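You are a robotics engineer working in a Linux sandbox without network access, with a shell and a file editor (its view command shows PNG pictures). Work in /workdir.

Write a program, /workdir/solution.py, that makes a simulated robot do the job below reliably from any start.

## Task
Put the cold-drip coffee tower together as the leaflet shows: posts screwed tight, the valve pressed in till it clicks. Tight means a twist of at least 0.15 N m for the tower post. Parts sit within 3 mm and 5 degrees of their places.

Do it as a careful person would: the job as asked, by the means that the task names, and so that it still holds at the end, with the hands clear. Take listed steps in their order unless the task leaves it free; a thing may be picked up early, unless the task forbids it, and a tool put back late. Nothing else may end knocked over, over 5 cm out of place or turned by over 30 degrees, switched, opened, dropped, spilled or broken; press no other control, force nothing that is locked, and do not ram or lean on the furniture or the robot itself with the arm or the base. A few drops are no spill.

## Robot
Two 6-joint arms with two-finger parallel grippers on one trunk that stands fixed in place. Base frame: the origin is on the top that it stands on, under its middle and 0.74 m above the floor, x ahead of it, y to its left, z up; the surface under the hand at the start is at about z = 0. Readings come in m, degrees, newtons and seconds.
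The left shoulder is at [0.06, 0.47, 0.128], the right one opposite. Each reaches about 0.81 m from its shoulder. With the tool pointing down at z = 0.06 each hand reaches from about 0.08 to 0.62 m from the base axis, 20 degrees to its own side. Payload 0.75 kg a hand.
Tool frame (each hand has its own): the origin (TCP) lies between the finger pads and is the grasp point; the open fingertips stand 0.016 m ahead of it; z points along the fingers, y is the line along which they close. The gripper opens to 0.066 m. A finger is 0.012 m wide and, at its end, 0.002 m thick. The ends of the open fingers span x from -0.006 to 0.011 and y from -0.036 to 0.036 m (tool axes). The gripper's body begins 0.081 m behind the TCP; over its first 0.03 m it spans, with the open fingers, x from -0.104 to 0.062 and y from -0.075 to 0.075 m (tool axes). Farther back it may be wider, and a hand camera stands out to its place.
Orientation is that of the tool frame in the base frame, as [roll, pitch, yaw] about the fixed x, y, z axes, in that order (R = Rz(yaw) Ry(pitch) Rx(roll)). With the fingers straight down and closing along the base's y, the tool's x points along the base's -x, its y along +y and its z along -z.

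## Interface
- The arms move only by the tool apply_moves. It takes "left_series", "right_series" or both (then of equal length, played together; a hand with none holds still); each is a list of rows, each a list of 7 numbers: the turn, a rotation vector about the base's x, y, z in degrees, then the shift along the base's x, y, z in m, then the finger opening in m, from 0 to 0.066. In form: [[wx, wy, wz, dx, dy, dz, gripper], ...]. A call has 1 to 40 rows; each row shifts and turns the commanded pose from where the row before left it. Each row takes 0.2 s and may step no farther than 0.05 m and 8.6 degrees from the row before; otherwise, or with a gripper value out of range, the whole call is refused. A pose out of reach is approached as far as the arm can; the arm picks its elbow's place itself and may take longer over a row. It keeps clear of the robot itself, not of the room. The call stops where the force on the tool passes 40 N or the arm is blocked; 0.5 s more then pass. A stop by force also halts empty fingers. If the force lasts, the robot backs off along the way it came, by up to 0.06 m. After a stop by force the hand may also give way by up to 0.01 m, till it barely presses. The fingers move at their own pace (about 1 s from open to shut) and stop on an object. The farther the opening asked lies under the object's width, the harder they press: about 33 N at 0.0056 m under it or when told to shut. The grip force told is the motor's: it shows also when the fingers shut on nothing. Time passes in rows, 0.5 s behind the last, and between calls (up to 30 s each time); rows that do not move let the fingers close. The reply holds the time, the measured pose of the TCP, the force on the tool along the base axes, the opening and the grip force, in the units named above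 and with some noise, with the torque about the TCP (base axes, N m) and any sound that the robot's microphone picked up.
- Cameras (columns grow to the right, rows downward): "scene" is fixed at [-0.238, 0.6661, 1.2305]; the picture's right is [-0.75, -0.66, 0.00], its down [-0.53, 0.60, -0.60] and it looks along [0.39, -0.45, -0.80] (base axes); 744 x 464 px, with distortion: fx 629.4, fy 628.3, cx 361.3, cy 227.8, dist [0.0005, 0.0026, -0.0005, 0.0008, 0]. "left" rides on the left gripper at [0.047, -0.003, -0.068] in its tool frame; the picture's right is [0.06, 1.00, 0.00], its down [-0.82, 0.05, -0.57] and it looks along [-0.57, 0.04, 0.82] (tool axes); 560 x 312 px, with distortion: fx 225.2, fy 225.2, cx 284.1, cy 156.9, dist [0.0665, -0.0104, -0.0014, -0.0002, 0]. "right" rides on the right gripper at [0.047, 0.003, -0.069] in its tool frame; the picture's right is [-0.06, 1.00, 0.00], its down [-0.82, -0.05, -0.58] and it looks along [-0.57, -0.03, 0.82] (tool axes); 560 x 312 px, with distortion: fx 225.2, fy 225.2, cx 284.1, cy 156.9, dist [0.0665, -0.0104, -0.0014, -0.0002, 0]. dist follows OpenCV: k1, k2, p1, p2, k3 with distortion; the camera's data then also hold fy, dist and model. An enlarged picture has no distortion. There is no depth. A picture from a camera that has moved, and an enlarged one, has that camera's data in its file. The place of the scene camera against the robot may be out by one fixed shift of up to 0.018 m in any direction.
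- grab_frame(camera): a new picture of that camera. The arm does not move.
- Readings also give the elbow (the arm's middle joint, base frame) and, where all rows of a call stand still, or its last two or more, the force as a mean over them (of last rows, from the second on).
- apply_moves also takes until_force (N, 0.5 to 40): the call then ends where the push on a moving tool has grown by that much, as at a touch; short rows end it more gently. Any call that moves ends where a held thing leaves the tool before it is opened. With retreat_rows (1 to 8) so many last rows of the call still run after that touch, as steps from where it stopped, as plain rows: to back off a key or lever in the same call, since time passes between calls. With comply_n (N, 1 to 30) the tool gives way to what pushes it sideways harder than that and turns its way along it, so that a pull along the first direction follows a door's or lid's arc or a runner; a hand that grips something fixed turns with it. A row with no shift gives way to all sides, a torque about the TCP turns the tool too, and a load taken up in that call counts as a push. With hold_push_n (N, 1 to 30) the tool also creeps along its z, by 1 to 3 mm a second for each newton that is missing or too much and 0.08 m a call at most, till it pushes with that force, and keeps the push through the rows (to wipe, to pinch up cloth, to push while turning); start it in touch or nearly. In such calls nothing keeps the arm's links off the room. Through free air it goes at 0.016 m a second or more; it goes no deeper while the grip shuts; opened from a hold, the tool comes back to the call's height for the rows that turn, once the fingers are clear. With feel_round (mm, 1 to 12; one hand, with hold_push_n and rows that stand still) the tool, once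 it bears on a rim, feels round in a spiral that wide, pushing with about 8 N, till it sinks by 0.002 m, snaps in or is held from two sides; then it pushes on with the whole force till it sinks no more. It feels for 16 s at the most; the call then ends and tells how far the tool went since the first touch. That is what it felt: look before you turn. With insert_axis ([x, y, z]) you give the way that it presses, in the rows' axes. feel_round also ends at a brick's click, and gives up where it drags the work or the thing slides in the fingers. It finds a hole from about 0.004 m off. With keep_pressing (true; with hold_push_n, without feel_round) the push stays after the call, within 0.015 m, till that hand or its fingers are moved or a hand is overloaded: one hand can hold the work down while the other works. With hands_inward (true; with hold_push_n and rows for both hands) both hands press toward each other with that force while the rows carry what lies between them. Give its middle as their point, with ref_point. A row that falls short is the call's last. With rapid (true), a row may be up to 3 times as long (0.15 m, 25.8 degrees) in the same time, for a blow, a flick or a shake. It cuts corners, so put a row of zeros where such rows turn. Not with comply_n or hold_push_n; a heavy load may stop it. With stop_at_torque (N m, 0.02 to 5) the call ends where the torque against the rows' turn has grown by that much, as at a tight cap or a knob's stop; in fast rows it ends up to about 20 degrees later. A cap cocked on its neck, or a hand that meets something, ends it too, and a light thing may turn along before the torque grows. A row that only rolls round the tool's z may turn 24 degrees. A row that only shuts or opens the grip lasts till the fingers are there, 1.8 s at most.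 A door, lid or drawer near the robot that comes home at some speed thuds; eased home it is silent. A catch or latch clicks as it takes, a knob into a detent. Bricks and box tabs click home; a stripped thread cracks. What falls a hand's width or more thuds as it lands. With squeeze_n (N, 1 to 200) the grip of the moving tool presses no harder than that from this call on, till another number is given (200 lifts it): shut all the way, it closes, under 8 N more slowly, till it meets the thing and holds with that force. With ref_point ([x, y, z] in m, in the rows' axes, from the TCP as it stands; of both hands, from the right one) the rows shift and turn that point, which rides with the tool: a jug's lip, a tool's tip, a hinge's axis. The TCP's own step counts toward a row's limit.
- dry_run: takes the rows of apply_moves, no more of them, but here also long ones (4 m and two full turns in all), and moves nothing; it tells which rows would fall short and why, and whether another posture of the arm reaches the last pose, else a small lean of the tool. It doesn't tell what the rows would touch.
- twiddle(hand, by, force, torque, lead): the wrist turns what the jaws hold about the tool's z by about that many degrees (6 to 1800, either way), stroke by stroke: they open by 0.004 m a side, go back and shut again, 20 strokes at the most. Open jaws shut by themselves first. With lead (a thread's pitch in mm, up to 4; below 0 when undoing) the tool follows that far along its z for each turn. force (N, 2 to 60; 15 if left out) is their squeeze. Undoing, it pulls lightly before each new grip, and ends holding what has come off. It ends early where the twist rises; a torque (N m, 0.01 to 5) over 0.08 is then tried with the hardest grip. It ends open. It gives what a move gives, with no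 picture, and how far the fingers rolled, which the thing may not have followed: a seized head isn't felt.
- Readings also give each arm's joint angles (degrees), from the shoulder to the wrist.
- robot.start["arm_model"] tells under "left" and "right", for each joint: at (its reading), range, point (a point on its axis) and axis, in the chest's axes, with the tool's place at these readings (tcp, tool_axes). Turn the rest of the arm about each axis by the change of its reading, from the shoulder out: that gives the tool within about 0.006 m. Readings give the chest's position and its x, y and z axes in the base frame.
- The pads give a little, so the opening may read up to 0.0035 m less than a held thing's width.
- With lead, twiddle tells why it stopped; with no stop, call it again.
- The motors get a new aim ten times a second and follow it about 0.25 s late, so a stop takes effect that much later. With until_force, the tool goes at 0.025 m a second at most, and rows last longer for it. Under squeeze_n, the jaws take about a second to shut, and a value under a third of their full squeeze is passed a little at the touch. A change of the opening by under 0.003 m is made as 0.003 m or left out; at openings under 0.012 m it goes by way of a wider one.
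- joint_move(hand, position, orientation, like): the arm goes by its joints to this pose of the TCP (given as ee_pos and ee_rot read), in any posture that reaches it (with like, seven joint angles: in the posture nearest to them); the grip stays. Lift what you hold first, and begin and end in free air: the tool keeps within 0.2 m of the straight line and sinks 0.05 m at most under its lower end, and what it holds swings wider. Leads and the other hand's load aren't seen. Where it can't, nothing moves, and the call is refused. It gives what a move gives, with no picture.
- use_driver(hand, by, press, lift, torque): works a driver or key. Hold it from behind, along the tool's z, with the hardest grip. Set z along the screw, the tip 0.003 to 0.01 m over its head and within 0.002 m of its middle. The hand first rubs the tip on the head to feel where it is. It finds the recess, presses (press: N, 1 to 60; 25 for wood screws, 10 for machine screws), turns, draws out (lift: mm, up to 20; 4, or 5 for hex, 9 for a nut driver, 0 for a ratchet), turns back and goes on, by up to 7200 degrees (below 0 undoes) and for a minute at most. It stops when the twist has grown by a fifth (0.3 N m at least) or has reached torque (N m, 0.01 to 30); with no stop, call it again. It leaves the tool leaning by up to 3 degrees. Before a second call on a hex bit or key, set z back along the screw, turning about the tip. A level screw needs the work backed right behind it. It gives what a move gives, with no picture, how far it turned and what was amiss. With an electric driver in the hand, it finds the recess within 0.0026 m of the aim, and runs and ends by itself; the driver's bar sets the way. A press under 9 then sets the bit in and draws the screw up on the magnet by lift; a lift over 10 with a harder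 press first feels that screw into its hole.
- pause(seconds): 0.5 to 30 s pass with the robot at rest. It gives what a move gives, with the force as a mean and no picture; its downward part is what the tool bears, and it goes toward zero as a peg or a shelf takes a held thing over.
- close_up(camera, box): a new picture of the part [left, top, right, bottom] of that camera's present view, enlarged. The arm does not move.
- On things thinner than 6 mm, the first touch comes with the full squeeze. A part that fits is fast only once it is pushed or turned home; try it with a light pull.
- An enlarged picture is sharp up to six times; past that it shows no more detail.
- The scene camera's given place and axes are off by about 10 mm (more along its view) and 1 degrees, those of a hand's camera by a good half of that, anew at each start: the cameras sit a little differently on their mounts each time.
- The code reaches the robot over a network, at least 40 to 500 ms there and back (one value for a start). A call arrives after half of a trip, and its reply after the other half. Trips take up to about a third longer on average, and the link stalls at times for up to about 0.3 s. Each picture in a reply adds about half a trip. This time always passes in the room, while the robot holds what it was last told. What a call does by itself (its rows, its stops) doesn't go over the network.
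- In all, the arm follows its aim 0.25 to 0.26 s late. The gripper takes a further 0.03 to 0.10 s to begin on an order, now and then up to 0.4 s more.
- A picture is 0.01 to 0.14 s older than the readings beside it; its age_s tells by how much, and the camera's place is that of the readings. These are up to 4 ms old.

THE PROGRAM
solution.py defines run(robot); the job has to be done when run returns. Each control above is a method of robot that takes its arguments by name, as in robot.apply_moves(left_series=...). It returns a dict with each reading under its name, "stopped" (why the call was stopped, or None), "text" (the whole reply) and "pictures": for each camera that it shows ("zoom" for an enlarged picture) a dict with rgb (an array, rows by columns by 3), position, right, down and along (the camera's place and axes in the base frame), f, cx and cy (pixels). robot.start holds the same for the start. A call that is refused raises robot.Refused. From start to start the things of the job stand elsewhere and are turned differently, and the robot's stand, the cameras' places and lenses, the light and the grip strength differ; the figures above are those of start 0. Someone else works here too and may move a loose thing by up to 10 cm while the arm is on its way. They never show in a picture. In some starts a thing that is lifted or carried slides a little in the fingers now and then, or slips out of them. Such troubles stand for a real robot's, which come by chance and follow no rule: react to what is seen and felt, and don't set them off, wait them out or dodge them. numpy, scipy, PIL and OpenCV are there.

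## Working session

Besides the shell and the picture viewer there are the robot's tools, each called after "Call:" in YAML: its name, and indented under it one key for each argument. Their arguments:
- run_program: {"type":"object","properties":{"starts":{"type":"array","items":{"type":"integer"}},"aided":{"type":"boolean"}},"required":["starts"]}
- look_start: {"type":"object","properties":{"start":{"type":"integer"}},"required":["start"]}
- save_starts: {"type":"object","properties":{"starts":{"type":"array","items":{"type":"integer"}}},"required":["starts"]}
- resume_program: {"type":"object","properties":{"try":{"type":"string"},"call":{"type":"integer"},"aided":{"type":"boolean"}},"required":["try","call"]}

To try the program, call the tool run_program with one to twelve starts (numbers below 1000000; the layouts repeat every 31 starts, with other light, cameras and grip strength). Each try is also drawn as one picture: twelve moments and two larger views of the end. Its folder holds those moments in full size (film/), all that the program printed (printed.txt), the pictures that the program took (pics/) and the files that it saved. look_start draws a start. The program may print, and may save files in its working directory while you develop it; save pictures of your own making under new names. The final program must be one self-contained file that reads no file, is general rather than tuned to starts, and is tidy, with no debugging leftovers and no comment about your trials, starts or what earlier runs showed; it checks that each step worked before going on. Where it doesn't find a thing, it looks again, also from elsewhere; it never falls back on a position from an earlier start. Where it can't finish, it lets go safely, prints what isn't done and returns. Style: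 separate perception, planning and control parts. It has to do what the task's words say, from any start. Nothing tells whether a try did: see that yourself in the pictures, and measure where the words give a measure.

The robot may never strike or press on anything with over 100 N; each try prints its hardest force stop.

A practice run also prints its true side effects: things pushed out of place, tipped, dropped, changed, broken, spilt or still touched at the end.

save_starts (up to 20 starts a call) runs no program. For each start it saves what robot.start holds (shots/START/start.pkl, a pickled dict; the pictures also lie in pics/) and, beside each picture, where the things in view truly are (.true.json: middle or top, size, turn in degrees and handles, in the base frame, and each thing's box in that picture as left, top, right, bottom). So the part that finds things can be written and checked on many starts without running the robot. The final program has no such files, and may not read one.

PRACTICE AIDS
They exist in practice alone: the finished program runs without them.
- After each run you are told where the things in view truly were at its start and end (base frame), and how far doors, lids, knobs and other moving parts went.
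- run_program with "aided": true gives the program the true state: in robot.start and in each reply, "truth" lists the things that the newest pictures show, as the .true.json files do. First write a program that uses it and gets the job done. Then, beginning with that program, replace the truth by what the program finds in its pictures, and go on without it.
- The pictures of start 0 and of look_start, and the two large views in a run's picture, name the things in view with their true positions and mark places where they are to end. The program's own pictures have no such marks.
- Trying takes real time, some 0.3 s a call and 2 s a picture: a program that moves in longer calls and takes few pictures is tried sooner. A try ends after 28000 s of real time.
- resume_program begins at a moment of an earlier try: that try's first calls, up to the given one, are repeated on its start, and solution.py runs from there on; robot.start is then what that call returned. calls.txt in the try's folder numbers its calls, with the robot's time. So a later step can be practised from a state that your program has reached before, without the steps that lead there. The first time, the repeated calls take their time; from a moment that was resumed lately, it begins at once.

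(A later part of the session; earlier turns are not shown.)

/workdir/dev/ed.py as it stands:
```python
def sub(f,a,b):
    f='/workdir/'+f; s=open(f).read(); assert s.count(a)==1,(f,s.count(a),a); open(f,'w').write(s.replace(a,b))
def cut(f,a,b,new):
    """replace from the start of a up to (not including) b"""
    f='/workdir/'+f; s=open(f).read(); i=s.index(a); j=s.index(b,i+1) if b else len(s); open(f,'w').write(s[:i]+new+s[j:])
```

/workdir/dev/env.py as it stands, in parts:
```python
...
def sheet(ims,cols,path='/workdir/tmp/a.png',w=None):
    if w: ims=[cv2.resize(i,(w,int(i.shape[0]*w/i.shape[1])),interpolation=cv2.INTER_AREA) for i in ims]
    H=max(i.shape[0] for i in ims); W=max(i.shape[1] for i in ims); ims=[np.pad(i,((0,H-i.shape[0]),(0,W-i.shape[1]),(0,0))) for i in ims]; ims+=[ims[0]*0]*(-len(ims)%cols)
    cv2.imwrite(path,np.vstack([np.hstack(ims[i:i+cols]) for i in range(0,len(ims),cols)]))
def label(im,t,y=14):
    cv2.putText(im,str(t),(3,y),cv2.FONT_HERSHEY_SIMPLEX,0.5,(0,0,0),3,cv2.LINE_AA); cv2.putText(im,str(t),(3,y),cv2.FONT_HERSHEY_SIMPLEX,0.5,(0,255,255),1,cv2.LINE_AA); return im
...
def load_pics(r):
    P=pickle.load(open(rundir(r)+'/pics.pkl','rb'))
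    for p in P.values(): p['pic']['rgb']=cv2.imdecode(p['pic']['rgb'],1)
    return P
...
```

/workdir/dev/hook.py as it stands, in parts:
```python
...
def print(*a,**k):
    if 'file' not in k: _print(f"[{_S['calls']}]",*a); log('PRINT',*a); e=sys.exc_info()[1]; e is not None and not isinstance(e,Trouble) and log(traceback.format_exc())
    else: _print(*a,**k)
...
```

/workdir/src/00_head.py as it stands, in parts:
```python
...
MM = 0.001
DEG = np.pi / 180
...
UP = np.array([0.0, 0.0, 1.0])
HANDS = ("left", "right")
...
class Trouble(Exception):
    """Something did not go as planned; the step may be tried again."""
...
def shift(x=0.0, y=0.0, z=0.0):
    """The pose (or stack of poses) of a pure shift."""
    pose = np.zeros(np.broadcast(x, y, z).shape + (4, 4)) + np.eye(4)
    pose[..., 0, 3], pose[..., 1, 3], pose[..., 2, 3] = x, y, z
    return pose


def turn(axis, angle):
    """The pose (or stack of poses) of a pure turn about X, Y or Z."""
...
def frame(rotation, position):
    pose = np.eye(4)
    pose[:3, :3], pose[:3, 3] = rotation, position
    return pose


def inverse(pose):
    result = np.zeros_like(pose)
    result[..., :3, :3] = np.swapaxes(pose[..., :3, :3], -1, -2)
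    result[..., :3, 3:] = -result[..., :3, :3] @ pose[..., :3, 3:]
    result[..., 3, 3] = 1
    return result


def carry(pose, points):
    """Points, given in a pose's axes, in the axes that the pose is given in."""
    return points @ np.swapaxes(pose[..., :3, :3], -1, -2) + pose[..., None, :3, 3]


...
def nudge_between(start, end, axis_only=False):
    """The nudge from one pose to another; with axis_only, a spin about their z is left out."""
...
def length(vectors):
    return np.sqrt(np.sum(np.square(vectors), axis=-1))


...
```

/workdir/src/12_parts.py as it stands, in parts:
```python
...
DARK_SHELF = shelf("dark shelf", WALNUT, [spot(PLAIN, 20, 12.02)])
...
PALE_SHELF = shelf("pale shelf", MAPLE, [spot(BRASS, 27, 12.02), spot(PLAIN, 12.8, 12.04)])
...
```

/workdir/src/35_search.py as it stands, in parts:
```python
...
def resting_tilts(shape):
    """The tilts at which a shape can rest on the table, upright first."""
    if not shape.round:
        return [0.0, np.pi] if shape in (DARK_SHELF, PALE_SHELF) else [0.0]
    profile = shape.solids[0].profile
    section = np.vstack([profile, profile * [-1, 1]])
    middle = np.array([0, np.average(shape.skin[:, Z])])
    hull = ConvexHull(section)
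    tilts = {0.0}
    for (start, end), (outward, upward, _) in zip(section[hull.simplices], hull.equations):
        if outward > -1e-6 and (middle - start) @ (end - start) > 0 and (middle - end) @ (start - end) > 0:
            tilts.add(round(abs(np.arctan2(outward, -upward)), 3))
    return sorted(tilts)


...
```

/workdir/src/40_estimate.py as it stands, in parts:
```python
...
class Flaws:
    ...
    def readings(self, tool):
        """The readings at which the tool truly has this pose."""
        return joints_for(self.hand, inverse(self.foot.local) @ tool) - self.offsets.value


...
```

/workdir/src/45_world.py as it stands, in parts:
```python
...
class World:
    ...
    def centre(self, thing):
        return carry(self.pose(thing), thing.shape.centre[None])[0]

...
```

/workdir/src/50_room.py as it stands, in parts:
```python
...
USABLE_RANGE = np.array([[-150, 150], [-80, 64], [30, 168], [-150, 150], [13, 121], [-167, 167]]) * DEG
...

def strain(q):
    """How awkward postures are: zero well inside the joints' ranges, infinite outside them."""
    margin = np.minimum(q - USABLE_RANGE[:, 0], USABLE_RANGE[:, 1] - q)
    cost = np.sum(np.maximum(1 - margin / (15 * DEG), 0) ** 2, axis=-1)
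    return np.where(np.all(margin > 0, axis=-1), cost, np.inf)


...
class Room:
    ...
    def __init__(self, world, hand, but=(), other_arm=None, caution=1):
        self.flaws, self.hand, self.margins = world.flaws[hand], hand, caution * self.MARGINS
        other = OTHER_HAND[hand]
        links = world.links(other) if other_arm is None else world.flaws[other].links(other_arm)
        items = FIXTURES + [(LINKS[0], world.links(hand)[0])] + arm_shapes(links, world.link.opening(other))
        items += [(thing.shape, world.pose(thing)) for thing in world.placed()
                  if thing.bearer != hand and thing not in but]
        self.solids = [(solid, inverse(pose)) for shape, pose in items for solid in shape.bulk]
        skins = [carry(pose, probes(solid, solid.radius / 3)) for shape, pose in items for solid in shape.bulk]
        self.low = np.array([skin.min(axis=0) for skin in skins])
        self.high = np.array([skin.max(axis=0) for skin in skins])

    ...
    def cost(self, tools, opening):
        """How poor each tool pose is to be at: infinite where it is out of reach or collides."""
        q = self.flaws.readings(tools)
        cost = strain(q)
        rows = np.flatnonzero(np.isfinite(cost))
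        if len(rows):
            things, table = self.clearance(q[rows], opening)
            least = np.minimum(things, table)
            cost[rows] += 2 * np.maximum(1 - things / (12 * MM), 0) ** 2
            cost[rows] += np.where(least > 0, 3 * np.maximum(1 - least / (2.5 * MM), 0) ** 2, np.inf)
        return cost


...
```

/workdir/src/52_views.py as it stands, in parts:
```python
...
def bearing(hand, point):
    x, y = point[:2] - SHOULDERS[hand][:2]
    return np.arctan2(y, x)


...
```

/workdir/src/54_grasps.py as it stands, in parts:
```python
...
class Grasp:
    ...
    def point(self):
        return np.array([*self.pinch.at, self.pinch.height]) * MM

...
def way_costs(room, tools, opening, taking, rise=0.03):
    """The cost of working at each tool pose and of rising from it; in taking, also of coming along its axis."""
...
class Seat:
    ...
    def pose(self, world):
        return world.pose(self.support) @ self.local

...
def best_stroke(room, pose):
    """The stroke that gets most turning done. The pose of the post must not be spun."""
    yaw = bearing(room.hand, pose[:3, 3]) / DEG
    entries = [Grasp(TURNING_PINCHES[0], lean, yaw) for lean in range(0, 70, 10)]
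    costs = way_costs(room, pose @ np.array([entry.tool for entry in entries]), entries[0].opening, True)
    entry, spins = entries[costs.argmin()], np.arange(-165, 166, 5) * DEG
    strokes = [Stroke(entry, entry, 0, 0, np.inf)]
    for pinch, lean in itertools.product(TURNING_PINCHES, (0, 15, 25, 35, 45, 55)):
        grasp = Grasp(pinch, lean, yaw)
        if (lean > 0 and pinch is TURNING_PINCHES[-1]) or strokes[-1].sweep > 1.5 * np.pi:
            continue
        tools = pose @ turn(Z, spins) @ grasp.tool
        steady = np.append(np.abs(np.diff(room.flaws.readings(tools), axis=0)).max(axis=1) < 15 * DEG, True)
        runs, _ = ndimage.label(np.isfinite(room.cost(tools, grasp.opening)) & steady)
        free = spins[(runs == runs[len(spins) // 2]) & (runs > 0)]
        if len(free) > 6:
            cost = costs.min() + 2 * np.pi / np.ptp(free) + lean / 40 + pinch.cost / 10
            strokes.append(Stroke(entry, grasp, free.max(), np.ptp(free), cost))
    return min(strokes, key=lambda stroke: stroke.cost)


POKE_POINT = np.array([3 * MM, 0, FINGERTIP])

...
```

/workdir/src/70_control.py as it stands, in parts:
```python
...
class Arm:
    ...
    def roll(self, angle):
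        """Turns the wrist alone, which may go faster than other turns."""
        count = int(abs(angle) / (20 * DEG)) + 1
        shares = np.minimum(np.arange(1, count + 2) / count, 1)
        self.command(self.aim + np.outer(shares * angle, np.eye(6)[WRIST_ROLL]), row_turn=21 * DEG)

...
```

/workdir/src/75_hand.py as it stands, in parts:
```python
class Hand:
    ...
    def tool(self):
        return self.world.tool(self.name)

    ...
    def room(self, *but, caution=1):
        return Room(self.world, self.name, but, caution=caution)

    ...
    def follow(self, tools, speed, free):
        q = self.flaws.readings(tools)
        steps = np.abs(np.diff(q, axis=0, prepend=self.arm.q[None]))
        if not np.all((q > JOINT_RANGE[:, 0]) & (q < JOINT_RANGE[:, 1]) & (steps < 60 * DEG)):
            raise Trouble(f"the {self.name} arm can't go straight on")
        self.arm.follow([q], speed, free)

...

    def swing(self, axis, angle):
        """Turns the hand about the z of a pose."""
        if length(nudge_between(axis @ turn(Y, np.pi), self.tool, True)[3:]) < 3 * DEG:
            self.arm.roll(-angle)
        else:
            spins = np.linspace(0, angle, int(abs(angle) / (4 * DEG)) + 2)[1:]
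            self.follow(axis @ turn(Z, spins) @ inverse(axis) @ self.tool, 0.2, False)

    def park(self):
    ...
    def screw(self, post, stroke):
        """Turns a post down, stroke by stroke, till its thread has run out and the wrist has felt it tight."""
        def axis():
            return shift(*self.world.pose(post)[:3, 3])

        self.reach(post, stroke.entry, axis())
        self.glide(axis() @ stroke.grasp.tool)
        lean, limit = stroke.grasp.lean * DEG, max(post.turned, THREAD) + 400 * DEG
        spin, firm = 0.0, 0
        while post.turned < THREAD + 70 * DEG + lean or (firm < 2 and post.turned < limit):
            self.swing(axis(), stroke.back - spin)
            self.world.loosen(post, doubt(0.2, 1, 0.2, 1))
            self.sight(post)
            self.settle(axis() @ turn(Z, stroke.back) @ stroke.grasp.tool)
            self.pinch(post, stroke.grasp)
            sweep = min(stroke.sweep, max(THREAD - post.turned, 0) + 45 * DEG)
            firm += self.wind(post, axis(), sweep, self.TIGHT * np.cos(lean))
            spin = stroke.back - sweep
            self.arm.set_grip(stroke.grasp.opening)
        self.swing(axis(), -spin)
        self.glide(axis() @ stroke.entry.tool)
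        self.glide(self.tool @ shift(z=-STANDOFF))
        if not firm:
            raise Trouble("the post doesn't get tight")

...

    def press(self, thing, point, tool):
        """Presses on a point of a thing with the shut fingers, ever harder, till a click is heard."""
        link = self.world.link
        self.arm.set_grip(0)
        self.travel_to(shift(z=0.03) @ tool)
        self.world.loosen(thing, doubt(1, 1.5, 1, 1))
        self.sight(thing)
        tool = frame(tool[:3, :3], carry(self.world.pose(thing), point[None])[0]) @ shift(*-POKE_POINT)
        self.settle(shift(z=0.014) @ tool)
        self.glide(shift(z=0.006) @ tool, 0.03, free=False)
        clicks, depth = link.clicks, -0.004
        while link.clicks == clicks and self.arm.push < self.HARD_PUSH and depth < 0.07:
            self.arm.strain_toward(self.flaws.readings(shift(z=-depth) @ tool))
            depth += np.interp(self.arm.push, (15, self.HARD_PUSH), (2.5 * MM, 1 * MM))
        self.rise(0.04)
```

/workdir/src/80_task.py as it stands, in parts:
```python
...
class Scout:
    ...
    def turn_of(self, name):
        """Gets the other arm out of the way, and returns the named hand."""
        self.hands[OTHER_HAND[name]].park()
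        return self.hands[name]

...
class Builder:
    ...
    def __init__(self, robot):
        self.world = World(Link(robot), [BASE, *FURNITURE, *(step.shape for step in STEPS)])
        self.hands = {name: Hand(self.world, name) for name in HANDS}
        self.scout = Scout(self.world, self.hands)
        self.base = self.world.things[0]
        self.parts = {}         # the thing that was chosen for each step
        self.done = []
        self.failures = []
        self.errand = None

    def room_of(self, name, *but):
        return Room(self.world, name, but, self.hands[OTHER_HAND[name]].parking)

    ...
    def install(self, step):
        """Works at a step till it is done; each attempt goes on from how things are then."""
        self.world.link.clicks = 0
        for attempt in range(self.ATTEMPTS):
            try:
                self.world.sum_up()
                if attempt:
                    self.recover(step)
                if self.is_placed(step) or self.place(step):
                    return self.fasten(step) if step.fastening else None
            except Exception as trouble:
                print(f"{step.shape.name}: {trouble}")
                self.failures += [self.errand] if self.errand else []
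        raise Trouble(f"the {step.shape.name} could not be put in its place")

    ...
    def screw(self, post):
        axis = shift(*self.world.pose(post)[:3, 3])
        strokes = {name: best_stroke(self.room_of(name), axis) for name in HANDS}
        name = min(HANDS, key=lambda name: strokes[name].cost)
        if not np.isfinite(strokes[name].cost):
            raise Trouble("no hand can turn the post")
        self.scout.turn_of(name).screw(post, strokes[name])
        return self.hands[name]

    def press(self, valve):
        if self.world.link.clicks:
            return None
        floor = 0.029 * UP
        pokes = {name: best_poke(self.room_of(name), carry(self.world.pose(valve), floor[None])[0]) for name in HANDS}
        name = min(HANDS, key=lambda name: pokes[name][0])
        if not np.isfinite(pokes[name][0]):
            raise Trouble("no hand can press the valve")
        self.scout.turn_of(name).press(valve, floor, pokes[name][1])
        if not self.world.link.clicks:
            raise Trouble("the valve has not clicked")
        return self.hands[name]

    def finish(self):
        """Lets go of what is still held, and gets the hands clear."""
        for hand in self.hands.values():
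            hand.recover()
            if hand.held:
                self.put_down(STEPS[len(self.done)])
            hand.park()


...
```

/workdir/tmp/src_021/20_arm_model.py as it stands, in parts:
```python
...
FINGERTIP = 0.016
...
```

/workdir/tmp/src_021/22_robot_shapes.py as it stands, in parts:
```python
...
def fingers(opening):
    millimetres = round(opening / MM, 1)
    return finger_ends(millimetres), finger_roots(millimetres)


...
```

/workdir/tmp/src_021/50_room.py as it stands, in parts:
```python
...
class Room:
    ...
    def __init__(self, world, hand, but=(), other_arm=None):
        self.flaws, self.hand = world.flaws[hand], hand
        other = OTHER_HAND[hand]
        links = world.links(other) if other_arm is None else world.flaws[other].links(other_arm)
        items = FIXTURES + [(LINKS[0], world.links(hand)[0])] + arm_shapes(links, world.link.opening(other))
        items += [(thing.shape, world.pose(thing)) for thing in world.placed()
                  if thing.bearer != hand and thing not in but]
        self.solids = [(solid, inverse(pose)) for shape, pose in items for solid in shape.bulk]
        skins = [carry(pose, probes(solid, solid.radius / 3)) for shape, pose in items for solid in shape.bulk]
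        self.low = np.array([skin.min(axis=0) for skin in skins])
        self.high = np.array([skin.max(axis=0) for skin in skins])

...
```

```bash
cd /workdir && cat src/12_parts.py src/14_furniture.py; grep -n "dark" runs/025_start18/log.txt | head -20 | cut -c1-220
```

```text
STUDS = [(-72, 0), (72, 0), (0, 62)]
THREAD = 4 * 2 * np.pi      # 5 mm of an M8 thread


def shelf(name, wood, middle):
    body = [(sx * x, sy * y) for x, y in ((35, 28), (88, 18)) for sx in (-1, 1) for sy in (-1, 1)]
    return Shape(name, [prism(wood, body, (0, 12), rounded=5), box(wood, (-16, 16), (28, 78), (0, 12), rounded=5),
                        *middle, *(spot(PLAIN, 4.6, 12.02, at) for at in STUDS)])


def bowl(name, material, hollow):
    return Shape(name, [Lathe(material, [(0, 0), (21.3, 0), (22.8, 1.5), (22.8, 7), (29, 7), (29, 20), *hollow])])


BASE = Shape("base", [
    box(SLATE, (-95, 95), (-53, 80), (0, 24), rounded=4),
    Lathe(BRASS, [(42, 24), (45, 24), (45, 30), (42, 30), (42, 24)]),
    *(Lathe(WALNUT, [(0, 24), (11, 24), (11, 124), (4, 124, BRASS), (4, 145), (3, 146), (0, 146)], at) for at in STUDS)])
CARAFE = Shape("carafe", [Lathe(GLASS, [(0, 0), (41, 0), (41, 37.5), (27, 57), (27, 72), (25, 72), (25, 56),
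                                        (39, 37), (39, 5), (0, 5)])])
FUNNEL = bowl("funnel", BLACK, [(4.5, 12.8), (4.5, 1), (0, 1)])
DARK_SHELF = shelf("dark shelf", WALNUT, [spot(PLAIN, 20, 12.02)])
POST = Shape("post", [Lathe(BRASS, [(0, 0), (11, 0), (11, 14, WALNUT), (11, 86), (4, 86, BRASS), (4, 99),
                                    (3, 100), (0, 100)])], WALNUT)
CUP = Shape("cup", [Lathe(GLASS, [(0, 0), (17.5, 0), (19, 1.5), (19, 18), (27, 18), (27, 74), (25, 74),
                                  (25, 21.5), (17, 21.5), (17, 3), (0, 3)])])
STONE = Shape("filter stone", [Lathe(CLAY, [(0, 0), (23, 0), (23, 5), (3, 5, PLAIN), (3, 30), (6, 30, STEEL),
                                            (6, 43), (0, 43)])])
DISH = bowl("sprinkler dish", STEEL, [(0, 12)])
PALE_SHELF = shelf("pale shelf", MAPLE, [spot(BRASS, 27, 12.02), spot(PLAIN, 12.8, 12.04)])
VALVE = Shape("valve", [Lathe(BRASS, [(0, 0), (2, 0), (5, 8), (5, 12), (11.3, 12), (12.5, 13.2), (12.5, 24), (24, 24),
                                      (24, 40), (16.8, 40), (16.8, 29), (0, 29)])])
FLASK = Shape("flask", [Lathe(GLASS, [(0, 0), (15, 0), (15.8, 0.8), (15.8, 11), (37.5, 11), (38, 11.5), (38, 49.5),
                                      (27, 64.5), (27, 80), (25, 80), (25, 64), (36, 49), (36, 13), (13.5, 13),
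                                      (13.5, 2), (0, 2)])])
LID = Shape("lid", [Lathe(WALNUT, [(0, 0), (20, 0), (22.8, 3), (22.8, 8), (28, 8), (28, 12.2), (27.2, 13),
                                   (9, 13, BRASS), (9, 27.2), (7.7, 28.5), (0, 28.5)])])




def printed(material, xs, heights, layer):
    """A patch on the leaflet's leaning face."""
    corners = [(x, -97 + 0.574 * z - lift, z) for x in xs for z in heights for lift in (0.1 * layer, 0)]
    return Hull(material, corners, painted=True)


LEAFLET = Shape("leaflet", [
    Hull(PLAIN, [(x, y, z) for x in (-210, 210) for y, z in ((-97, 0), (55, 265), (58, 263), (-93, 0))]),
    printed(BLACK, (92, 190), (14, 73), 1), printed(MAPLE, (96, 186), (25, 49), 2),
    printed(PLAIN, (121, 161), (14, 73), 3)], BLACK)
RACK = Shape("rack", [box(OAK, (-130, 130), (-57, 57), (0, 4)),
                      *(box(OAK, (x - 23, x + 23), (y - 4.5, y + 4.5), (4, 12))
                        for x, y in ((102, 0), (43, -46), (43, 46), (-40, 0), (-97, -46), (-97, 46)))])
BLOCK = Shape("block", [box(OAK, (-30, 30), (-85, 85), (0, 26)),
                        spot(PLAIN, 17, 26.02, (0, 50)), spot(PLAIN, 13.5, 26.02, (0, -50))])
WORK_AREA = np.array([[-0.04, -0.56], [0.74, 0.54]])
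1:[8 13s 111] find; lost: ['leaflet', 'rack', 'dark shelf']
46:[33 102s 201]       dark shelf [290.7 436.    8.2] err[ 9.7  4.  -0.8] tilt 178.0/2
151:[96 212s 288] STATE step 2 dark shelf
153:[96 212s 291] PRINT dark shelf: no hand can bring the dark shelf to its place
157:[102 221s 299]    shot scene f1169 1.2s base:Y 0.82/0.94/1, dark s:? 0.90/0.25, pale s:Y 0.97/0.85/1, post:Y 0.94/1.00/1, post:Y 0.90/1.00/0, post:Y 0.94/0.85/0, filter:Y 0.93/1.00/8, valve:Y 0.93/1.00/1, funnel:Y 0.
160:[102 221s 302] PRINT dark shelf: no hand can bring the dark shelf to its place
162:[106 221s 306]    shot scene f1169 1.3s base:Y 0.82/0.94/1, dark s:? 0.89/0.25, pale s:Y 0.97/0.85/1, post:Y 0.94/1.00/1, post:Y 0.91/1.00/0, post:Y 0.94/0.85/0, filter:Y 0.93/1.00/8, valve:Y 0.93/1.00/1, funnel:Y 0.
165:[106 221s 308] PRINT dark shelf: no hand can bring the dark shelf to its place
167:[110 221s 313]    shot scene f1169 1.3s base:Y 0.82/0.94/0, dark s:? 0.89/0.25, pale s:Y 0.96/0.85/1, post:Y 0.95/1.00/1, post:Y 0.90/1.00/0, post:Y 0.94/0.85/0, filter:Y 0.93/1.00/8, valve:Y 0.93/1.00/1, funnel:Y 0.
170:[110 221s 315] PRINT dark shelf: no hand can bring the dark shelf to its place
172:[114 221s 321]    shot scene f1169 2.0s base:Y 0.82/0.94/0, dark s:? 0.89/0.25, pale s:Y 0.96/0.85/0, post:Y 0.94/1.00/1, post:Y 0.91/1.00/0, post:Y 0.94/0.85/0, filter:Y 0.93/1.00/7, valve:Y 0.93/1.00/1, funnel:Y 0.
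175:[114 221s 324] PRINT dark shelf: no hand can bring the dark shelf to its place
177:[118 221s 330]    shot scene f1169 1.3s base:Y 0.82/0.94/0, dark s:? 0.89/0.25, pale s:Y 0.96/0.85/0, post:Y 0.95/1.00/1, post:Y 0.91/1.00/0, post:Y 0.94/0.84/0, filter:Y 0.93/1.00/7, valve:Y 0.93/1.00/1, funnel:Y 0.
180:[118 221s 331] PRINT dark shelf: no hand can bring the dark shelf to its place
182:[122 221s 336]    shot scene f1169 1.2s base:Y 0.82/0.94/0, dark s:? 0.89/0.25, pale s:Y 0.96/0.85/0, post:Y 0.95/1.00/1, post:Y 0.90/1.00/0, post:Y 0.94/0.84/0, filter:Y 0.92/1.00/8, valve:Y 0.93/1.00/1, funnel:Y 0.
185:[122 221s 339] PRINT dark shelf: no hand can bring the dark shelf to its place
187:[126 221s 345]    shot scene f1169 2.2s base:Y 0.83/0.94/0, dark s:? 0.89/0.25, pale s:Y 0.96/0.85/0, post:Y 0.94/1.00/1, post:Y 0.91/1.00/0, post:Y 0.95/0.84/0, filter:Y 0.93/1.00/7, valve:Y 0.93/1.00/1, funnel:Y 0.
190:[126 221s 347] PRINT dark shelf: no hand can bring the dark shelf to its place
192:[130 221s 352]    shot scene f1169 2.0s base:Y 0.82/0.94/0, dark s:? 0.89/0.25, pale s:Y 0.96/0.85/0, post:Y 0.94/1.00/1, post:Y 0.91/1.00/0, post:Y 0.94/0.84/0, filter:Y 0.94/1.00/8, valve:Y 0.93/1.00/1, funnel:Y 0.
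195:[130 221s 354] PRINT dark shelf: no hand can bring the dark shelf to its place
```

View /workdir/tmp/a.png

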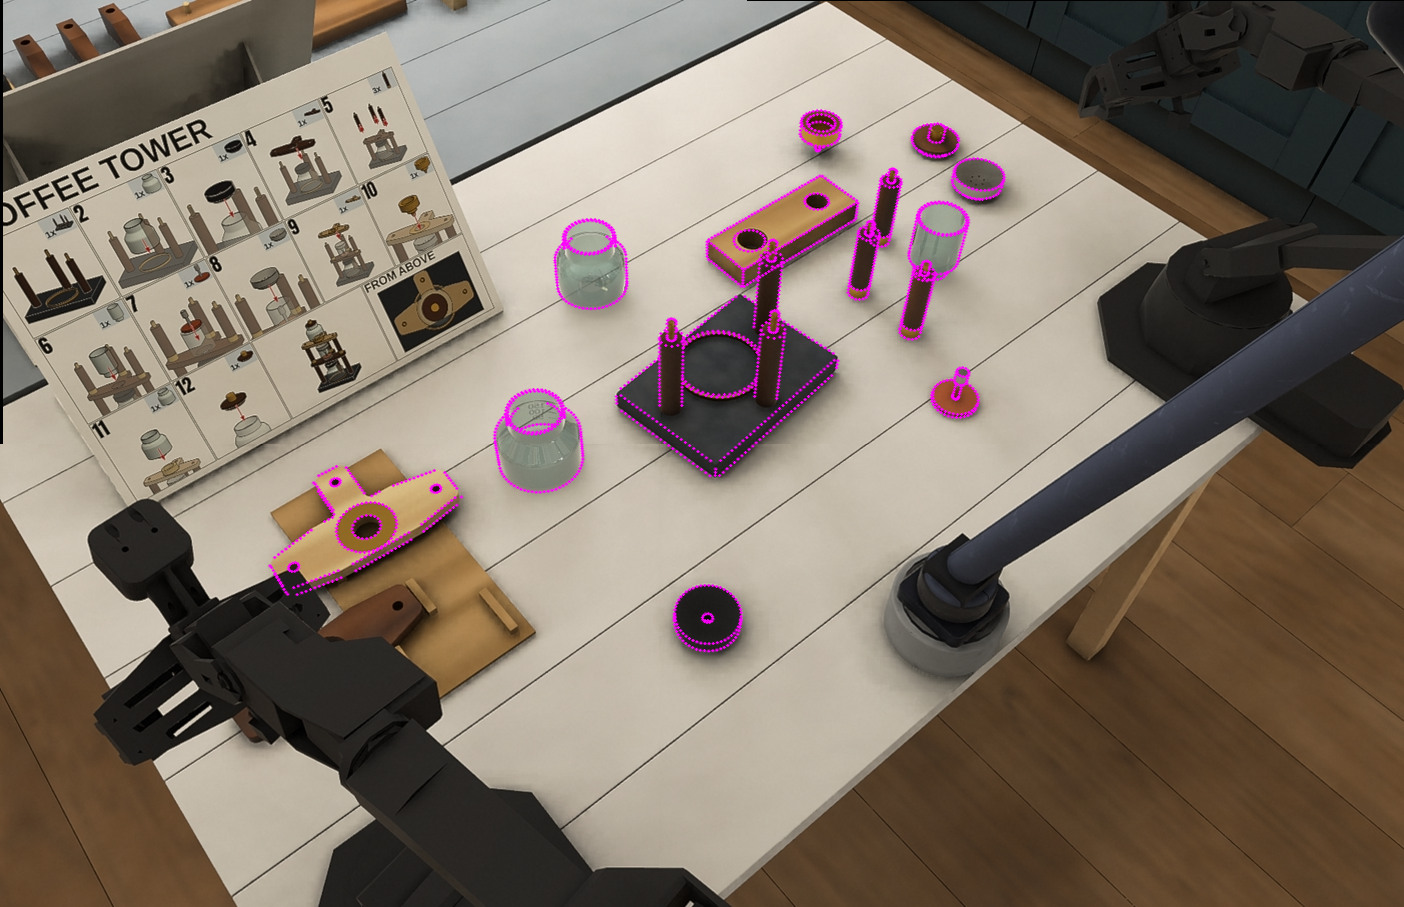

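```bash
cd /workdir && cat > tmp/e.py <<'E'
exec(open('/workdir/dev/ed.py').read())
sub('src/35_search.py','''        return [0.0, np.pi] if shape in (DARK_SHELF, PALE_SHELF) else [0.0]
''','''        return [0.0]
''')
sub('src/50_room.py','''def strain(q):
    """How awkward postures are: zero well inside the joints' ranges, infinite outside them."""
    margin = np.minimum(q - USABLE_RANGE[:, 0], USABLE_RANGE[:, 1] - q)
    cost = np.sum(np.maximum(1 - margin / (15 * DEG), 0) ** 2, axis=-1)
    return np.where(np.all(margin > 0, axis=-1), cost, np.inf)
''','''def strain(q, give=0.0):
    """How awkward postures are: zero well inside the usable ranges, infinite outside them by more than `give`."""
    margin = (np.minimum(q - USABLE_RANGE[:, 0], USABLE_RANGE[:, 1] - q) + give) / (15 * DEG)
    cost = np.sum(np.maximum(1 - margin, 0) ** 2 / (0.25 + np.abs(margin)), axis=-1)
    return np.where(np.all(margin > 0, axis=-1), cost, np.inf)
''')
sub('src/50_room.py','''        self.flaws, self.hand, self.margins = world.flaws[hand], hand, caution * self.MARGINS
''','''        self.flaws, self.hand = world.flaws[hand], hand
        self.margins, self.give = caution * self.MARGINS, (1 - caution) * 8 * DEG
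''')
sub('src/50_room.py','''        cost = strain(q)
''','''        cost = strain(q, self.give)
''')
cut('src/54_grasps.py','POKE_POINT =',None,'''POKING_EDGE = np.array([8 * MM, 0, FINGERTIP])


def best_poke(room, point):
    """The cost and the tool pose for pressing down in a hollow round the point, with the shut fingers."""
    choices = itertools.product(np.arange(0, 61, 5) * DEG, np.arange(-45, 46, 15) * DEG, np.array([-4, 0, 4, 8]) * MM)
    lean, aside, beyond = np.array(list(choices)).T
    tools = (shift(*point) @ turn(Z, bearing(room.hand, point) + aside) @ shift(beyond) @ turn(Y, np.pi - lean)
             @ shift(*-POKING_EDGE))
    costs = way_costs(room, shift(z=5 * MM) @ tools, 0, False) + 0.1 * np.abs(aside) + 100 * np.abs(beyond + 2 * MM)
    return costs.min(), tools[costs.argmin()]
''')
sub('src/75_hand.py','''    def press(self, thing, point, tool):
        """Presses on a point of a thing with the shut fingers, ever harder, till a click is heard."""
        link = self.world.link
''','''    def press(self, thing, tool):
        """Presses on a thing with the shut fingers at this pose, ever harder, till a click is heard."""
        link, before = self.world.link, self.world.centre(thing)
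''')
sub('src/75_hand.py','''        tool = frame(tool[:3, :3], carry(self.world.pose(thing), point[None])[0]) @ shift(*-POKE_POINT)
''','''        tool = shift(*self.world.centre(thing) - before) @ tool
''')
sub('src/75_hand.py','''    def swing(self, axis, angle):
        """Turns the hand about the z of a pose."""
        if length(nudge_between(axis @ turn(Y, np.pi), self.tool, True)[3:]) < 3 * DEG:
            self.arm.roll(-angle)
        else:
            spins = np.linspace(0, angle, int(abs(angle) / (4 * DEG)) + 2)[1:]
            self.follow(axis @ turn(Z, spins) @ inverse(axis) @ self.tool, 0.2, False)
''','''    def swing(self, axis, angle, start=None):
        """Turns the hand about the z of a pose, from where it is or should be."""
        start = self.tool if start is None else start
        if length(nudge_between(axis @ turn(Y, np.pi), start, True)[3:]) < 3 * DEG:
            self.arm.roll(-angle)
        else:
            spins = np.linspace(0, angle, int(abs(angle) / (4 * DEG)) + 2)[1:]
            self.follow(axis @ turn(Z, spins) @ inverse(axis) @ start, 0.2, False)
''')
sub('src/75_hand.py','''            self.swing(axis(), stroke.back - spin)
''','''            self.swing(axis(), stroke.back - spin, axis() @ turn(Z, spin) @ stroke.grasp.tool)
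''')
sub('src/75_hand.py','''        self.swing(axis(), -spin)
''','''        self.swing(axis(), -spin, axis() @ turn(Z, spin) @ stroke.grasp.tool)
''')
sub('src/54_grasps.py','''        runs, _ = ndimage.label(np.isfinite(room.cost(tools, grasp.opening)) & steady)
''','''        runs, _ = ndimage.label(np.isfinite(room.cost(tools, grasp.opening) + strain(q, -2 * DEG)) & steady)
''')
sub('src/54_grasps.py','''        steady = np.append(np.abs(np.diff(room.flaws.readings(tools), axis=0)).max(axis=1) < 15 * DEG, True)
''','''        q = room.flaws.readings(tools)
        steady = np.append(np.abs(np.diff(q, axis=0)).max(axis=1) < 15 * DEG, True)
''')
sub('src/80_task.py','''        name = min(HANDS, key=lambda name: strokes[name].cost)
        if not np.isfinite(strokes[name].cost):
            raise Trouble("no hand can turn the post")
        self.scout.turn_of(name).screw(post, strokes[name])
        return self.hands[name]
''','''        hand = self.hand_for("turn the post", {name: stroke.cost for name, stroke in strokes.items()})
        hand.screw(post, strokes[hand.name])
        return hand
''')
cut('src/80_task.py','        floor = 0.029 * UP','    def finish(','''        floor = carry(self.world.pose(valve), 29 * MM * UP[None])[0]
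        pokes = {name: best_poke(self.room_of(name), floor) for name in HANDS}
        hand = self.hand_for("press the valve", {name: cost for name, (cost, _) in pokes.items()})
        hand.press(valve, pokes[hand.name][1])
        if not self.world.link.clicks:
            raise Trouble("the valve has not clicked")
        return hand

    def hand_for(self, work, costs):
        """The hand for which some work is easiest; one that has had a go at it already counts for less."""
        name = min(HANDS, key=lambda name: costs[name] + self.goes.count(name))
        if not np.isfinite(costs[name]):
            raise Trouble(f"no hand can {work}")
        self.goes.append(name)
        return self.scout.turn_of(name)

''')
sub('src/80_task.py','''        self.failures = []
        self.errand = None
''','''        self.failures = []      # the errands that went wrong
        self.goes = []          # the hands that have tried to fasten the present part
        self.errand = None
''')
sub('src/80_task.py','''        self.world.link.clicks = 0
''','''        self.world.link.clicks, self.goes = 0, []
''')
E
python3 tmp/e.py; grep -n "strain(" src/*.py | grep -v "def " | cut -c1-170; grep -n "slipped" -A28 runs/025_start15/log.txt | tail -32 | cut -c1-230
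```

```text
src/50_room.py:76:        cost = strain(q, self.give)
src/50_room.py:101:    nodes = nodes[np.isfinite(strain(nodes))]
src/50_room.py:103:    return np.vstack([start, goal, nodes[np.isfinite(strain(nodes))]])
src/52_views.py:16:    cost = strain(q) + 3 * (farther - 1) + (steeper / 30) ** 2 + 0.002 * (np.abs(aside) + np.abs(roll))
src/54_grasps.py:201:        runs, _ = ndimage.label(np.isfinite(room.cost(tools, grasp.opening) + strain(q, -2 * DEG)) & steady)
src/75_hand.py:68:        within_reach = tools[np.isfinite(strain(self.flaws.readings(tools)))]
src/75_hand.py:229:                self.travel_to(tools[np.argmin(np.maximum(strain(self.flaws.readings(tools)), 1))])
```

```bash
cd /workdir && grep -n "PRINT" runs/025_start15/log.txt | cut -c1-150; n=$(grep -n "PRINT dark" runs/025_start15/log.txt | head -1 | cut -d: -f1); sed -n "$((n-14)),$((n+32))p" runs/025_start15/log.txt | cut -c1-210
```

```text
82:[48 120s 167] PRINT carafe: stopped in row 5 (right hand): the held thing left the tool; the commanded pose is now the measured one
214:[142 270s 301] PRINT dark shelf: stopped in row 7 (left hand): the held thing left the tool; the commanded pose is now the measured one
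270:[194 366s 375] PRINT dark shelf: the dark shelf can't be found
325:[246 465s 455] PRINT dark shelf: the dark shelf can't be found
381:[299 564s 538] PRINT dark shelf: the dark shelf can't be found
434:[349 657s 610] PRINT dark shelf: the dark shelf can't be found
488:[400 754s 692] PRINT dark shelf: the dark shelf can't be found
542:[451 848s 772] PRINT dark shelf: the dark shelf can't be found
595:[501 942s 855] PRINT dark shelf: the dark shelf can't be found
648:[551 1036s 935] PRINT dark shelf: the dark shelf can't be found
649:[551 1036s 935] PRINT Stopped: the dark shelf could not be put in its place.
653:[554 1042s 938] PRINT Not done: dark shelf, post, post, post, cup, filter stone, sprinkler dish, pale shelf, valve, flask, lid.
654:[554 1042s 938] PRINT real 938s, in calls 685s, calls 554, cwd /workdir/runs/025_start15
[131 257s 292]       glide  [-1.9 -0.2 -0. ] [-0.1 -0.   0.3] F [0.9, 0.6, 1.8] T [0.09, 0.16, -0.02] z 82.5
[132 258s 293]       glide  [-0.9  0.9 -0.9] [0.  0.3 0.3] F [-4.3, 2.2, -1.9] T [-0.1, -0.15, 0.04] z 81.6
[133 258s 293]    shot left f326 0.1s dark s:Y 0.78/0.69/0, pale s:? 1.00/0.09 | err[-3.6  0.5  0.6] tilt 14.2/15
[134 260s 294]       glide  [-0.3 -0.6  0.2] [ 0.1 -0.2 -0.5] F [0.7, -0.1, 2.2] T [0.07, 0.16, -0.01] z 53.8
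[135 261s 295]       glide  [-0.8 -0.2 -0.3] [ 0.3  0.2 -0.4] F [-5.0, 1.9, -1.7] T [-0.09, -0.14, -0.01] z 53.4
[136 262s 295]       glide  [ 0.4  1.4 -0.6] [0.1 0.2 0.2] F [4.2, -2.7, 0.1] T [0.11, 0.14, -0.05] z 53.0
[137 263s 296]       glide  [0.3 0.1 0.5] [-0.1 -0.2  0.1] F [5.7, -2.2, -1.1] T [0.15, 0.09, -0.01] z 54.1
[138 265s 297]       glide touch [ 1.  -0.4  0.4] [-0.1 -0.2 -0. ] F [0.4, 0.6, 2.1] T [0.04, 0.14, 0.07] z 38.1
[139 266s 297]       grip 0 -> 31.0 31.3
[139 266s 297]   taken, opening 0.031
[140 268s 299]       glide  [-1.8  0.9 -1.5] [-0.2  0.1  0. ] F [-0.8, 0.1, -6.0] T [-0.11, -0.15, -0.01] z 76.1
[141 268s 299]    shot left f231 0.1s dark s:Y 0.79/0.60/0, pale s:Y 0.98/0.41/1 | err[-2.5  0.4 -0.5] tilt 13.7/15
[141 268s 299]   in hand [ 0.8 -0.2  0.7] [-0.2  0.7  0.2]
[142 270s 301]    REPLY apply_moves stopped in row 7 (left hand): the held thing left the tool; the commanded pose is now the measured one ['stopped in row 7 (left hand): the held thing left the tool; the comma
[142 270s 301] PRINT dark shelf: stopped in row 7 (left hand): the held thing left the tool; the commanded pose is now the measured one
[142 270s 301] STATE recover
[143 272s 302]       grip 0 -> 0.0 24.0
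[143 272s 302] LOSE dark shelf
[144 274s 303]       glide  [-0.7 -0.3  5.2] [-0.7 -0.7  0.1] F [0.2, -0.2, -4.1] T [-0.07, -0.18, -0.01] z 171.3
[145 278s 304]       travel left [ 15. -52. 150.   0.  45.   0.] err [1.2 1.1 3.8]
[149 278s 308]    shot scene f1409 1.0s base:Y 0.82/0.93/1, pale s:Y 0.96/0.95/0, post:Y 0.94/1.00/0, post:Y 0.92/1.00/1, post:Y 0.93/1.00/0, filter:Y 0.90/1.00/7, valve:Y 0.93/1.00/1, funnel:Y 0.88/0.99/6, spr
[149 278s 308]    verify True  err[-5.7 -0.4 -0. ] tilt 0.1/0
[149 278s 308] SEARCH ['dark shelf']
[150 278s 311] find; lost: ['dark shelf']
[154 278s 317] find; lost: ['dark shelf']
[155 286s 320]       travel left [-28.6 -28.2 121.    2.2  86.8   1. ] err [-1.4  0.8  1.7]
[156 286s 322] find; lost: ['dark shelf']
[157 289s 323]       travel right [-15. -52. 150.   0.  45.   0.] err [1.  1.1 7.9]
[158 293s 325]       travel left [-68.6 -24.1 125.1  21.6  82.8 -92.7] err [ 0.3  0.7 -0.4]
[159 293s 326] find; lost: ['dark shelf']
[160 297s 328]       travel left [ 15. -52. 150.   0.  45.   0.] err [ 1.8 -1.7  2. ]
[161 300s 329]       travel right [ 54.7 -33.2 123.1   2.2  86.7   0.2] err [-0.9 -1.6  3.1]
[162 300s 330] find; lost: ['dark shelf']
[163 301s 331]       travel left [ 15. -52. 150.   0.  45.   0.] err [ 0.3 -0.3  0.5]
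[164 304s 332]       travel right [ 38.7  -7.5 101.6   2.   82.6   1.8] err [-0.6 -4.4  2.5]
[165 304s 333] find; lost: ['dark shelf']
[166 306s 335]       travel right [ 60.2 -19.7 113.3   2.2  83.    0.9] err [-4.5 -0.1  1.1]
[167 306s 336] find; lost: ['dark shelf']
[168 310s 337]       travel right [37.8 32.8 52.   2.  92.   2.4] err [3.4 0.7 0.3]
[169 310s 339] find; lost: ['dark shelf']
[170 314s 341]       travel right [-15. -52. 150.   0.  45.   0.] err [-0.3 -1.2  2.6]
[171 318s 343]       travel left [-61.7  17.8  70.1   2.2  91.7   1.2] err [ 2.9  2.3 -4. ]
[172 318s 343] find; lost: ['dark shelf']
[173 323s 346]       travel left [ 15. -52. 150.   0.  45.   0.] err [ 2.6 -1.2  3.8]
[174 326s 347]       travel right [ 33.  -27.7 120.5   2.1  84.    1.2] err [-1.1 -0.6 -4.1]
[175 326s 348] find; lost: ['dark shelf']
[176 329s 350]       travel right [-15. -52. 150.   0.  45.   0.] err [-0.4 -1.   3.6]
```

```bash
cd /workdir && cat > tmp/p.py <<'E'
exec(open('/workdir/dev/env.py').read())
P=load_pics('025_start15')
ims=[]
for n in (150,156,159):
    p=P[n]; ims.append(label(p['pic']['rgb'][:,:,::-1].copy(),n))
    print(n,p['name'],[(t['name'],t['centre'],t.get('yaw'),t.get('tilt')) for t in p['truth'] if 'shelf' in t['name']])
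print(P[150].keys())
sheet(ims,2,w=620)
E
python3 tmp/p.py; cat tmp/rep.txt | tail -6
```

```text
150 scene [('dark tower shelf', [0.31, 0.338, 0.019], -137.0, 9), ('pale tower shelf', [0.42, 0.34, 0.018], -90.0, 0)]
156 left [('dark tower shelf', [0.31, 0.338, 0.019], -137.0, 9), ('pale tower shelf', [0.42, 0.34, 0.018], -90.0, 0)]
159 left [('dark tower shelf', [0.31, 0.338, 0.019], -137.0, 9), ('pale tower shelf', [0.42, 0.34, 0.018], -90.0, 0)]
dict_keys(['name', 'pic', 'white', 'reading', 'truth', 'obs'])
024/10 off [ 2. -2. -0.] rot [-0.   0.   0.2] res rms 0.8 max 1.3 flask12 Y 116 N 2 gated 0 misfit 4.6 lost [] 41s
024/11 off [ 3. -0. -0.] rot [ 0.1  0.  -0.3] res rms 0.7 max 1.2 carafe1 Y 120 N 1 gated 1 misfit 4.3 lost [] 67s
024/12 off [-4.  0. -0.] rot [ 0.   0.  -0.2] res rms 1.0 max 2.6 cup7 Y 107 N 0 gated 0 misfit 5.2 lost [] 75s
024/ 5 off [10.  1. -0.] rot [ 0.   0.  -0.4] res rms 0.9 max 1.9 flask12 Y 126 N 1 gated 0 misfit 4.9 lost [] 65s
024/ 6 off [-2. -1. -0.] rot [0.  0.  0.5] res rms 0.7 max 1.1 pale shelf10 Y 126 N 2 gated 1 misfit 5.0 lost [] 49s
024/ 7 off [-1.  2. -0.] rot [ 0.   0.  -0.2] res rms 0.7 max 1.2 pale shelf10 Y 126 N 0 gated 0 misfit 4.6 lost [] 52s
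```

View /workdir/tmp/a.png

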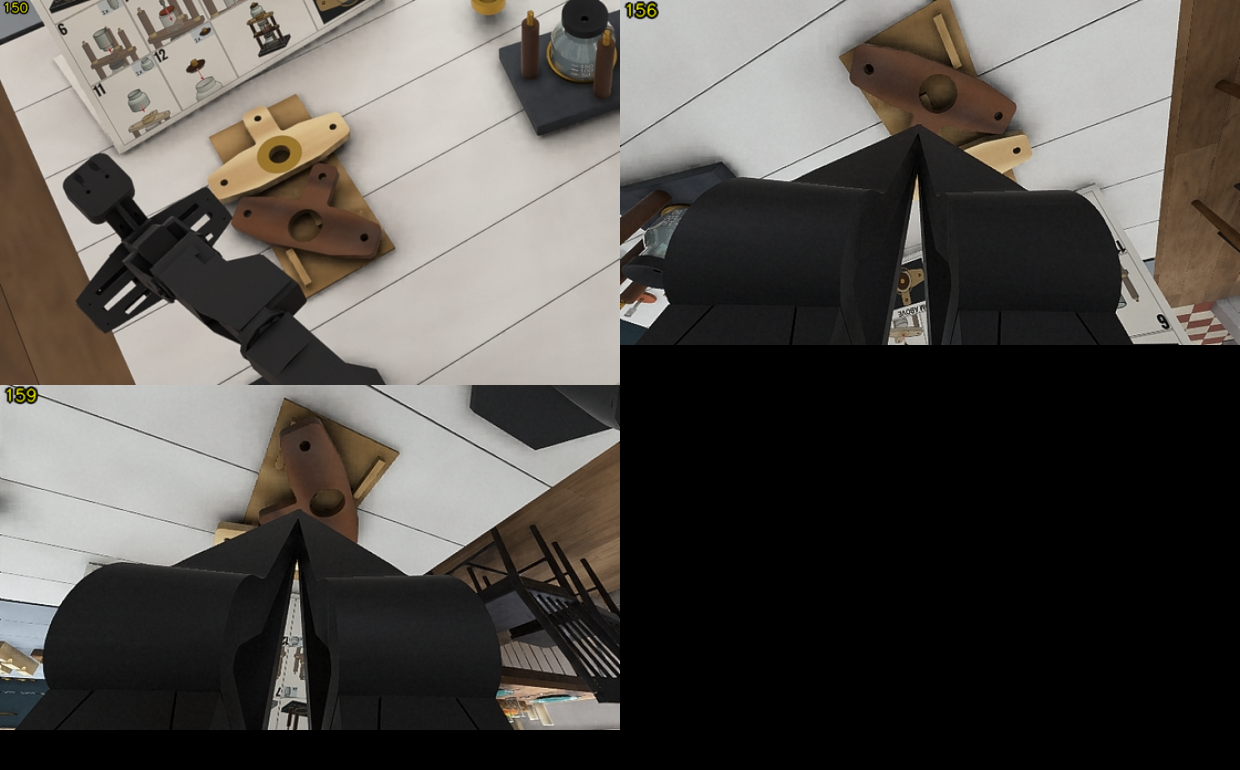

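```bash
cd /workdir && grep -n "class Shape" -A42 src/10_solids.py; grep -n "MATERIALS\b" src/00_head.py src/10_solids.py src/30_vision.py | head; grep -n "materials" src/10_solids.py | head -20; cat src/52_views.py
```

```text
186:class Shape:
187-    """A rigid thing made of solids. Its origin is on its underside; round shapes turn about z."""
188-
189-    def __init__(self, name, solids, colour=None):
190-        self.name, self.solids = name, solids
191-        self.colour = solids[0].materials[0] if colour is None else colour
192-        self.bulk = [solid for solid in solids if not solid.painted]
193-        self.round = len(solids) == 1 and isinstance(solids[0], Lathe)
194-        self.clear = self.colour == GLASS
195-        self.skin = np.vstack([solid.skin(max(7 * MM, solid.radius / 10)) for solid in self.bulk])
196-        self.coloured = np.vstack([solid.skin(solid.radius / 2) for solid in solids
197-                                   if set(solid.materials) != {PLAIN}] or [self.skin])
198-        self.centre = (self.skin.min(axis=0) + self.skin.max(axis=0)) / 2 * ([0, 0, 1] if self.round else 1)
199-        self.radius = length(self.skin - self.centre).max()
200-        self.height = self.skin[:, Z].max()
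201-
202-    def edges(self, eye, spacing):
203-        """The edges that the shape itself does not hide from the eye."""
204-        pieces = []
205-        for solid in self.solids:
206-            edges = solid.edges(eye, spacing)
207-            for other in self.bulk:
208-                if other is not solid and not solid.painted:
209-                    edges = edges.only(other.distance(edges.points) > 0.1 * MM)
210-            pieces.append(edges)
211-        edges = Edges.joined(pieces)
212-        lifted = edges.points + 0.3 * MM * edges.normals
213-        return edges.only(self.hit(lifted, eye - lifted)[0] > 1)
214-
215-    def hit(self, origins, rays):
216-        origins = np.broadcast_to(origins, rays.shape)
217-        reach, materials = np.full(len(rays), np.inf), np.full(len(rays), -1)
218-        directions = unit(rays)
219-        for solid in self.solids:
220-            offset = solid.centre - origins
221-            ahead = np.maximum(np.sum(offset * directions, axis=1), 0)
222-            near = np.flatnonzero(np.sum(offset * offset, axis=1) - ahead ** 2 <= solid.radius ** 2)
223-            if len(near):
224-                found, material = solid.hit(origins[near], rays[near])
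225-                first = found < reach[near]
226-                reach[near[first]], materials[near[first]] = found[first], material[first]
227-        return reach, materials
228-
src/10_solids.py:1:MATERIALS = TABLE, WALNUT, BRASS, MAPLE, OAK, CLAY, SLATE, BLACK, STEEL, GLASS, PLAIN = range(11)
src/30_vision.py:27:EDGE_CHANNEL = len(MATERIALS)
src/30_vision.py:45:    density = np.full((len(MATERIALS), len(colours)), 1e-9, np.float32)
src/30_vision.py:237:        counts = np.bincount(materials[inside], minlength=len(MATERIALS))
32:        self.materials = []
35:            self.materials.append(material)
62:        marked = self.painted or self.materials[before] != self.materials[after]
96:        return reach.min(axis=1), np.take(self.materials, reach.argmin(axis=1))
124:        self.materials, self.rounded, self.painted = [material], rounded * MM, painted
157:        return np.where(enter < leave, enter, np.inf), np.full(len(rays), self.materials[0])
191:        self.colour = solids[0].materials[0] if colour is None else colour
197:                                   if set(solid.materials) != {PLAIN}] or [self.skin])
217:        reach, materials = np.full(len(rays), np.inf), np.full(len(rays), -1)
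226:                reach[near[first]], materials[near[first]] = found[first], material[first]
227:        return reach, materials
EYE = shift(0.047, 0, -0.068) @ turn(Y, -21 * DEG)      # looks just past the fingertips


def bearing(hand, point):
    x, y = point[:2] - SHOULDERS[hand][:2]
    return np.arctan2(y, x)


def viewpoint(room, target, distance, steepness, blockers, seen_from):
    """A posture from which the hand's camera has a free view of the target, unlike the postures given."""
    choices = itertools.product((-50, -25, 0, 25, 50), (-23, -8, 7, 22), (-55, 0, 55), (1, 1.25))
    aside, steeper, roll, farther = np.array(list(choices)).T
    eyes = (shift(*target) @ turn(Z, bearing(room.hand, target) + aside * DEG)
            @ turn(Y, (90 + steepness + steeper) * DEG) @ turn(Z, roll * DEG) @ shift(z=-distance * farther))
    q = room.flaws.readings(eyes @ inverse(EYE))
    cost = strain(q) + 3 * (farther - 1) + (steeper / 30) ** 2 + 0.002 * (np.abs(aside) + np.abs(roll))
    for earlier in seen_from:
        cost += 3 * np.exp(-np.nan_to_num(length((q - earlier) * [2, 1, 1, 1, 1, 0.6]) / (45 * DEG)) ** 2)
    for k in np.flatnonzero(np.isfinite(cost)):
        around = target + 0.025 * np.array([[0, 0, 0], [1, 0, 0], [-1, 0, 0], [0, 1, 0], [0, -1, 0]]) - eyes[k, :3, 3]
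        cost[k] += 4 * hidden(around, [(shape, shift(*-eyes[k, :3, 3]) @ pose) for shape, pose in blockers]).mean()
    for k in np.argsort(cost)[:np.isfinite(cost).sum()]:
        if np.min(room.clearance(q[k:k + 1], FULLY_OPEN)) >= Room.FAR:
            return q[k]
    return None


def parking(hand, eye, points, weights):
    """Folded postures, those first in which the arm hides least of the points from the eye."""
    outward = 1 if hand == "left" else -1
    postures = np.array([at_waist(q, outward * waist * DEG) for q in FOLDED[1:] for waist in range(-15, 121, 15)])
    joints = np.stack([link_poses(hand, postures)[k][:, :3, 3] for k in (SHOULDER, ELBOW, WRIST_PITCH, -1)], axis=1)
    spine = np.linspace(joints[:, :-1], joints[:, 1:], 6, axis=1).reshape(len(postures), -1, 3) - eye
    missed_by = np.sum(spine ** 2, axis=2)[..., None] - (spine @ unit(points - eye).T) ** 2
    covered = (missed_by < 0.055 ** 2).any(axis=1) @ weights / weights.sum()
    return postures[np.argsort(covered + 0.005 * np.abs(postures[:, WAIST]))]
```

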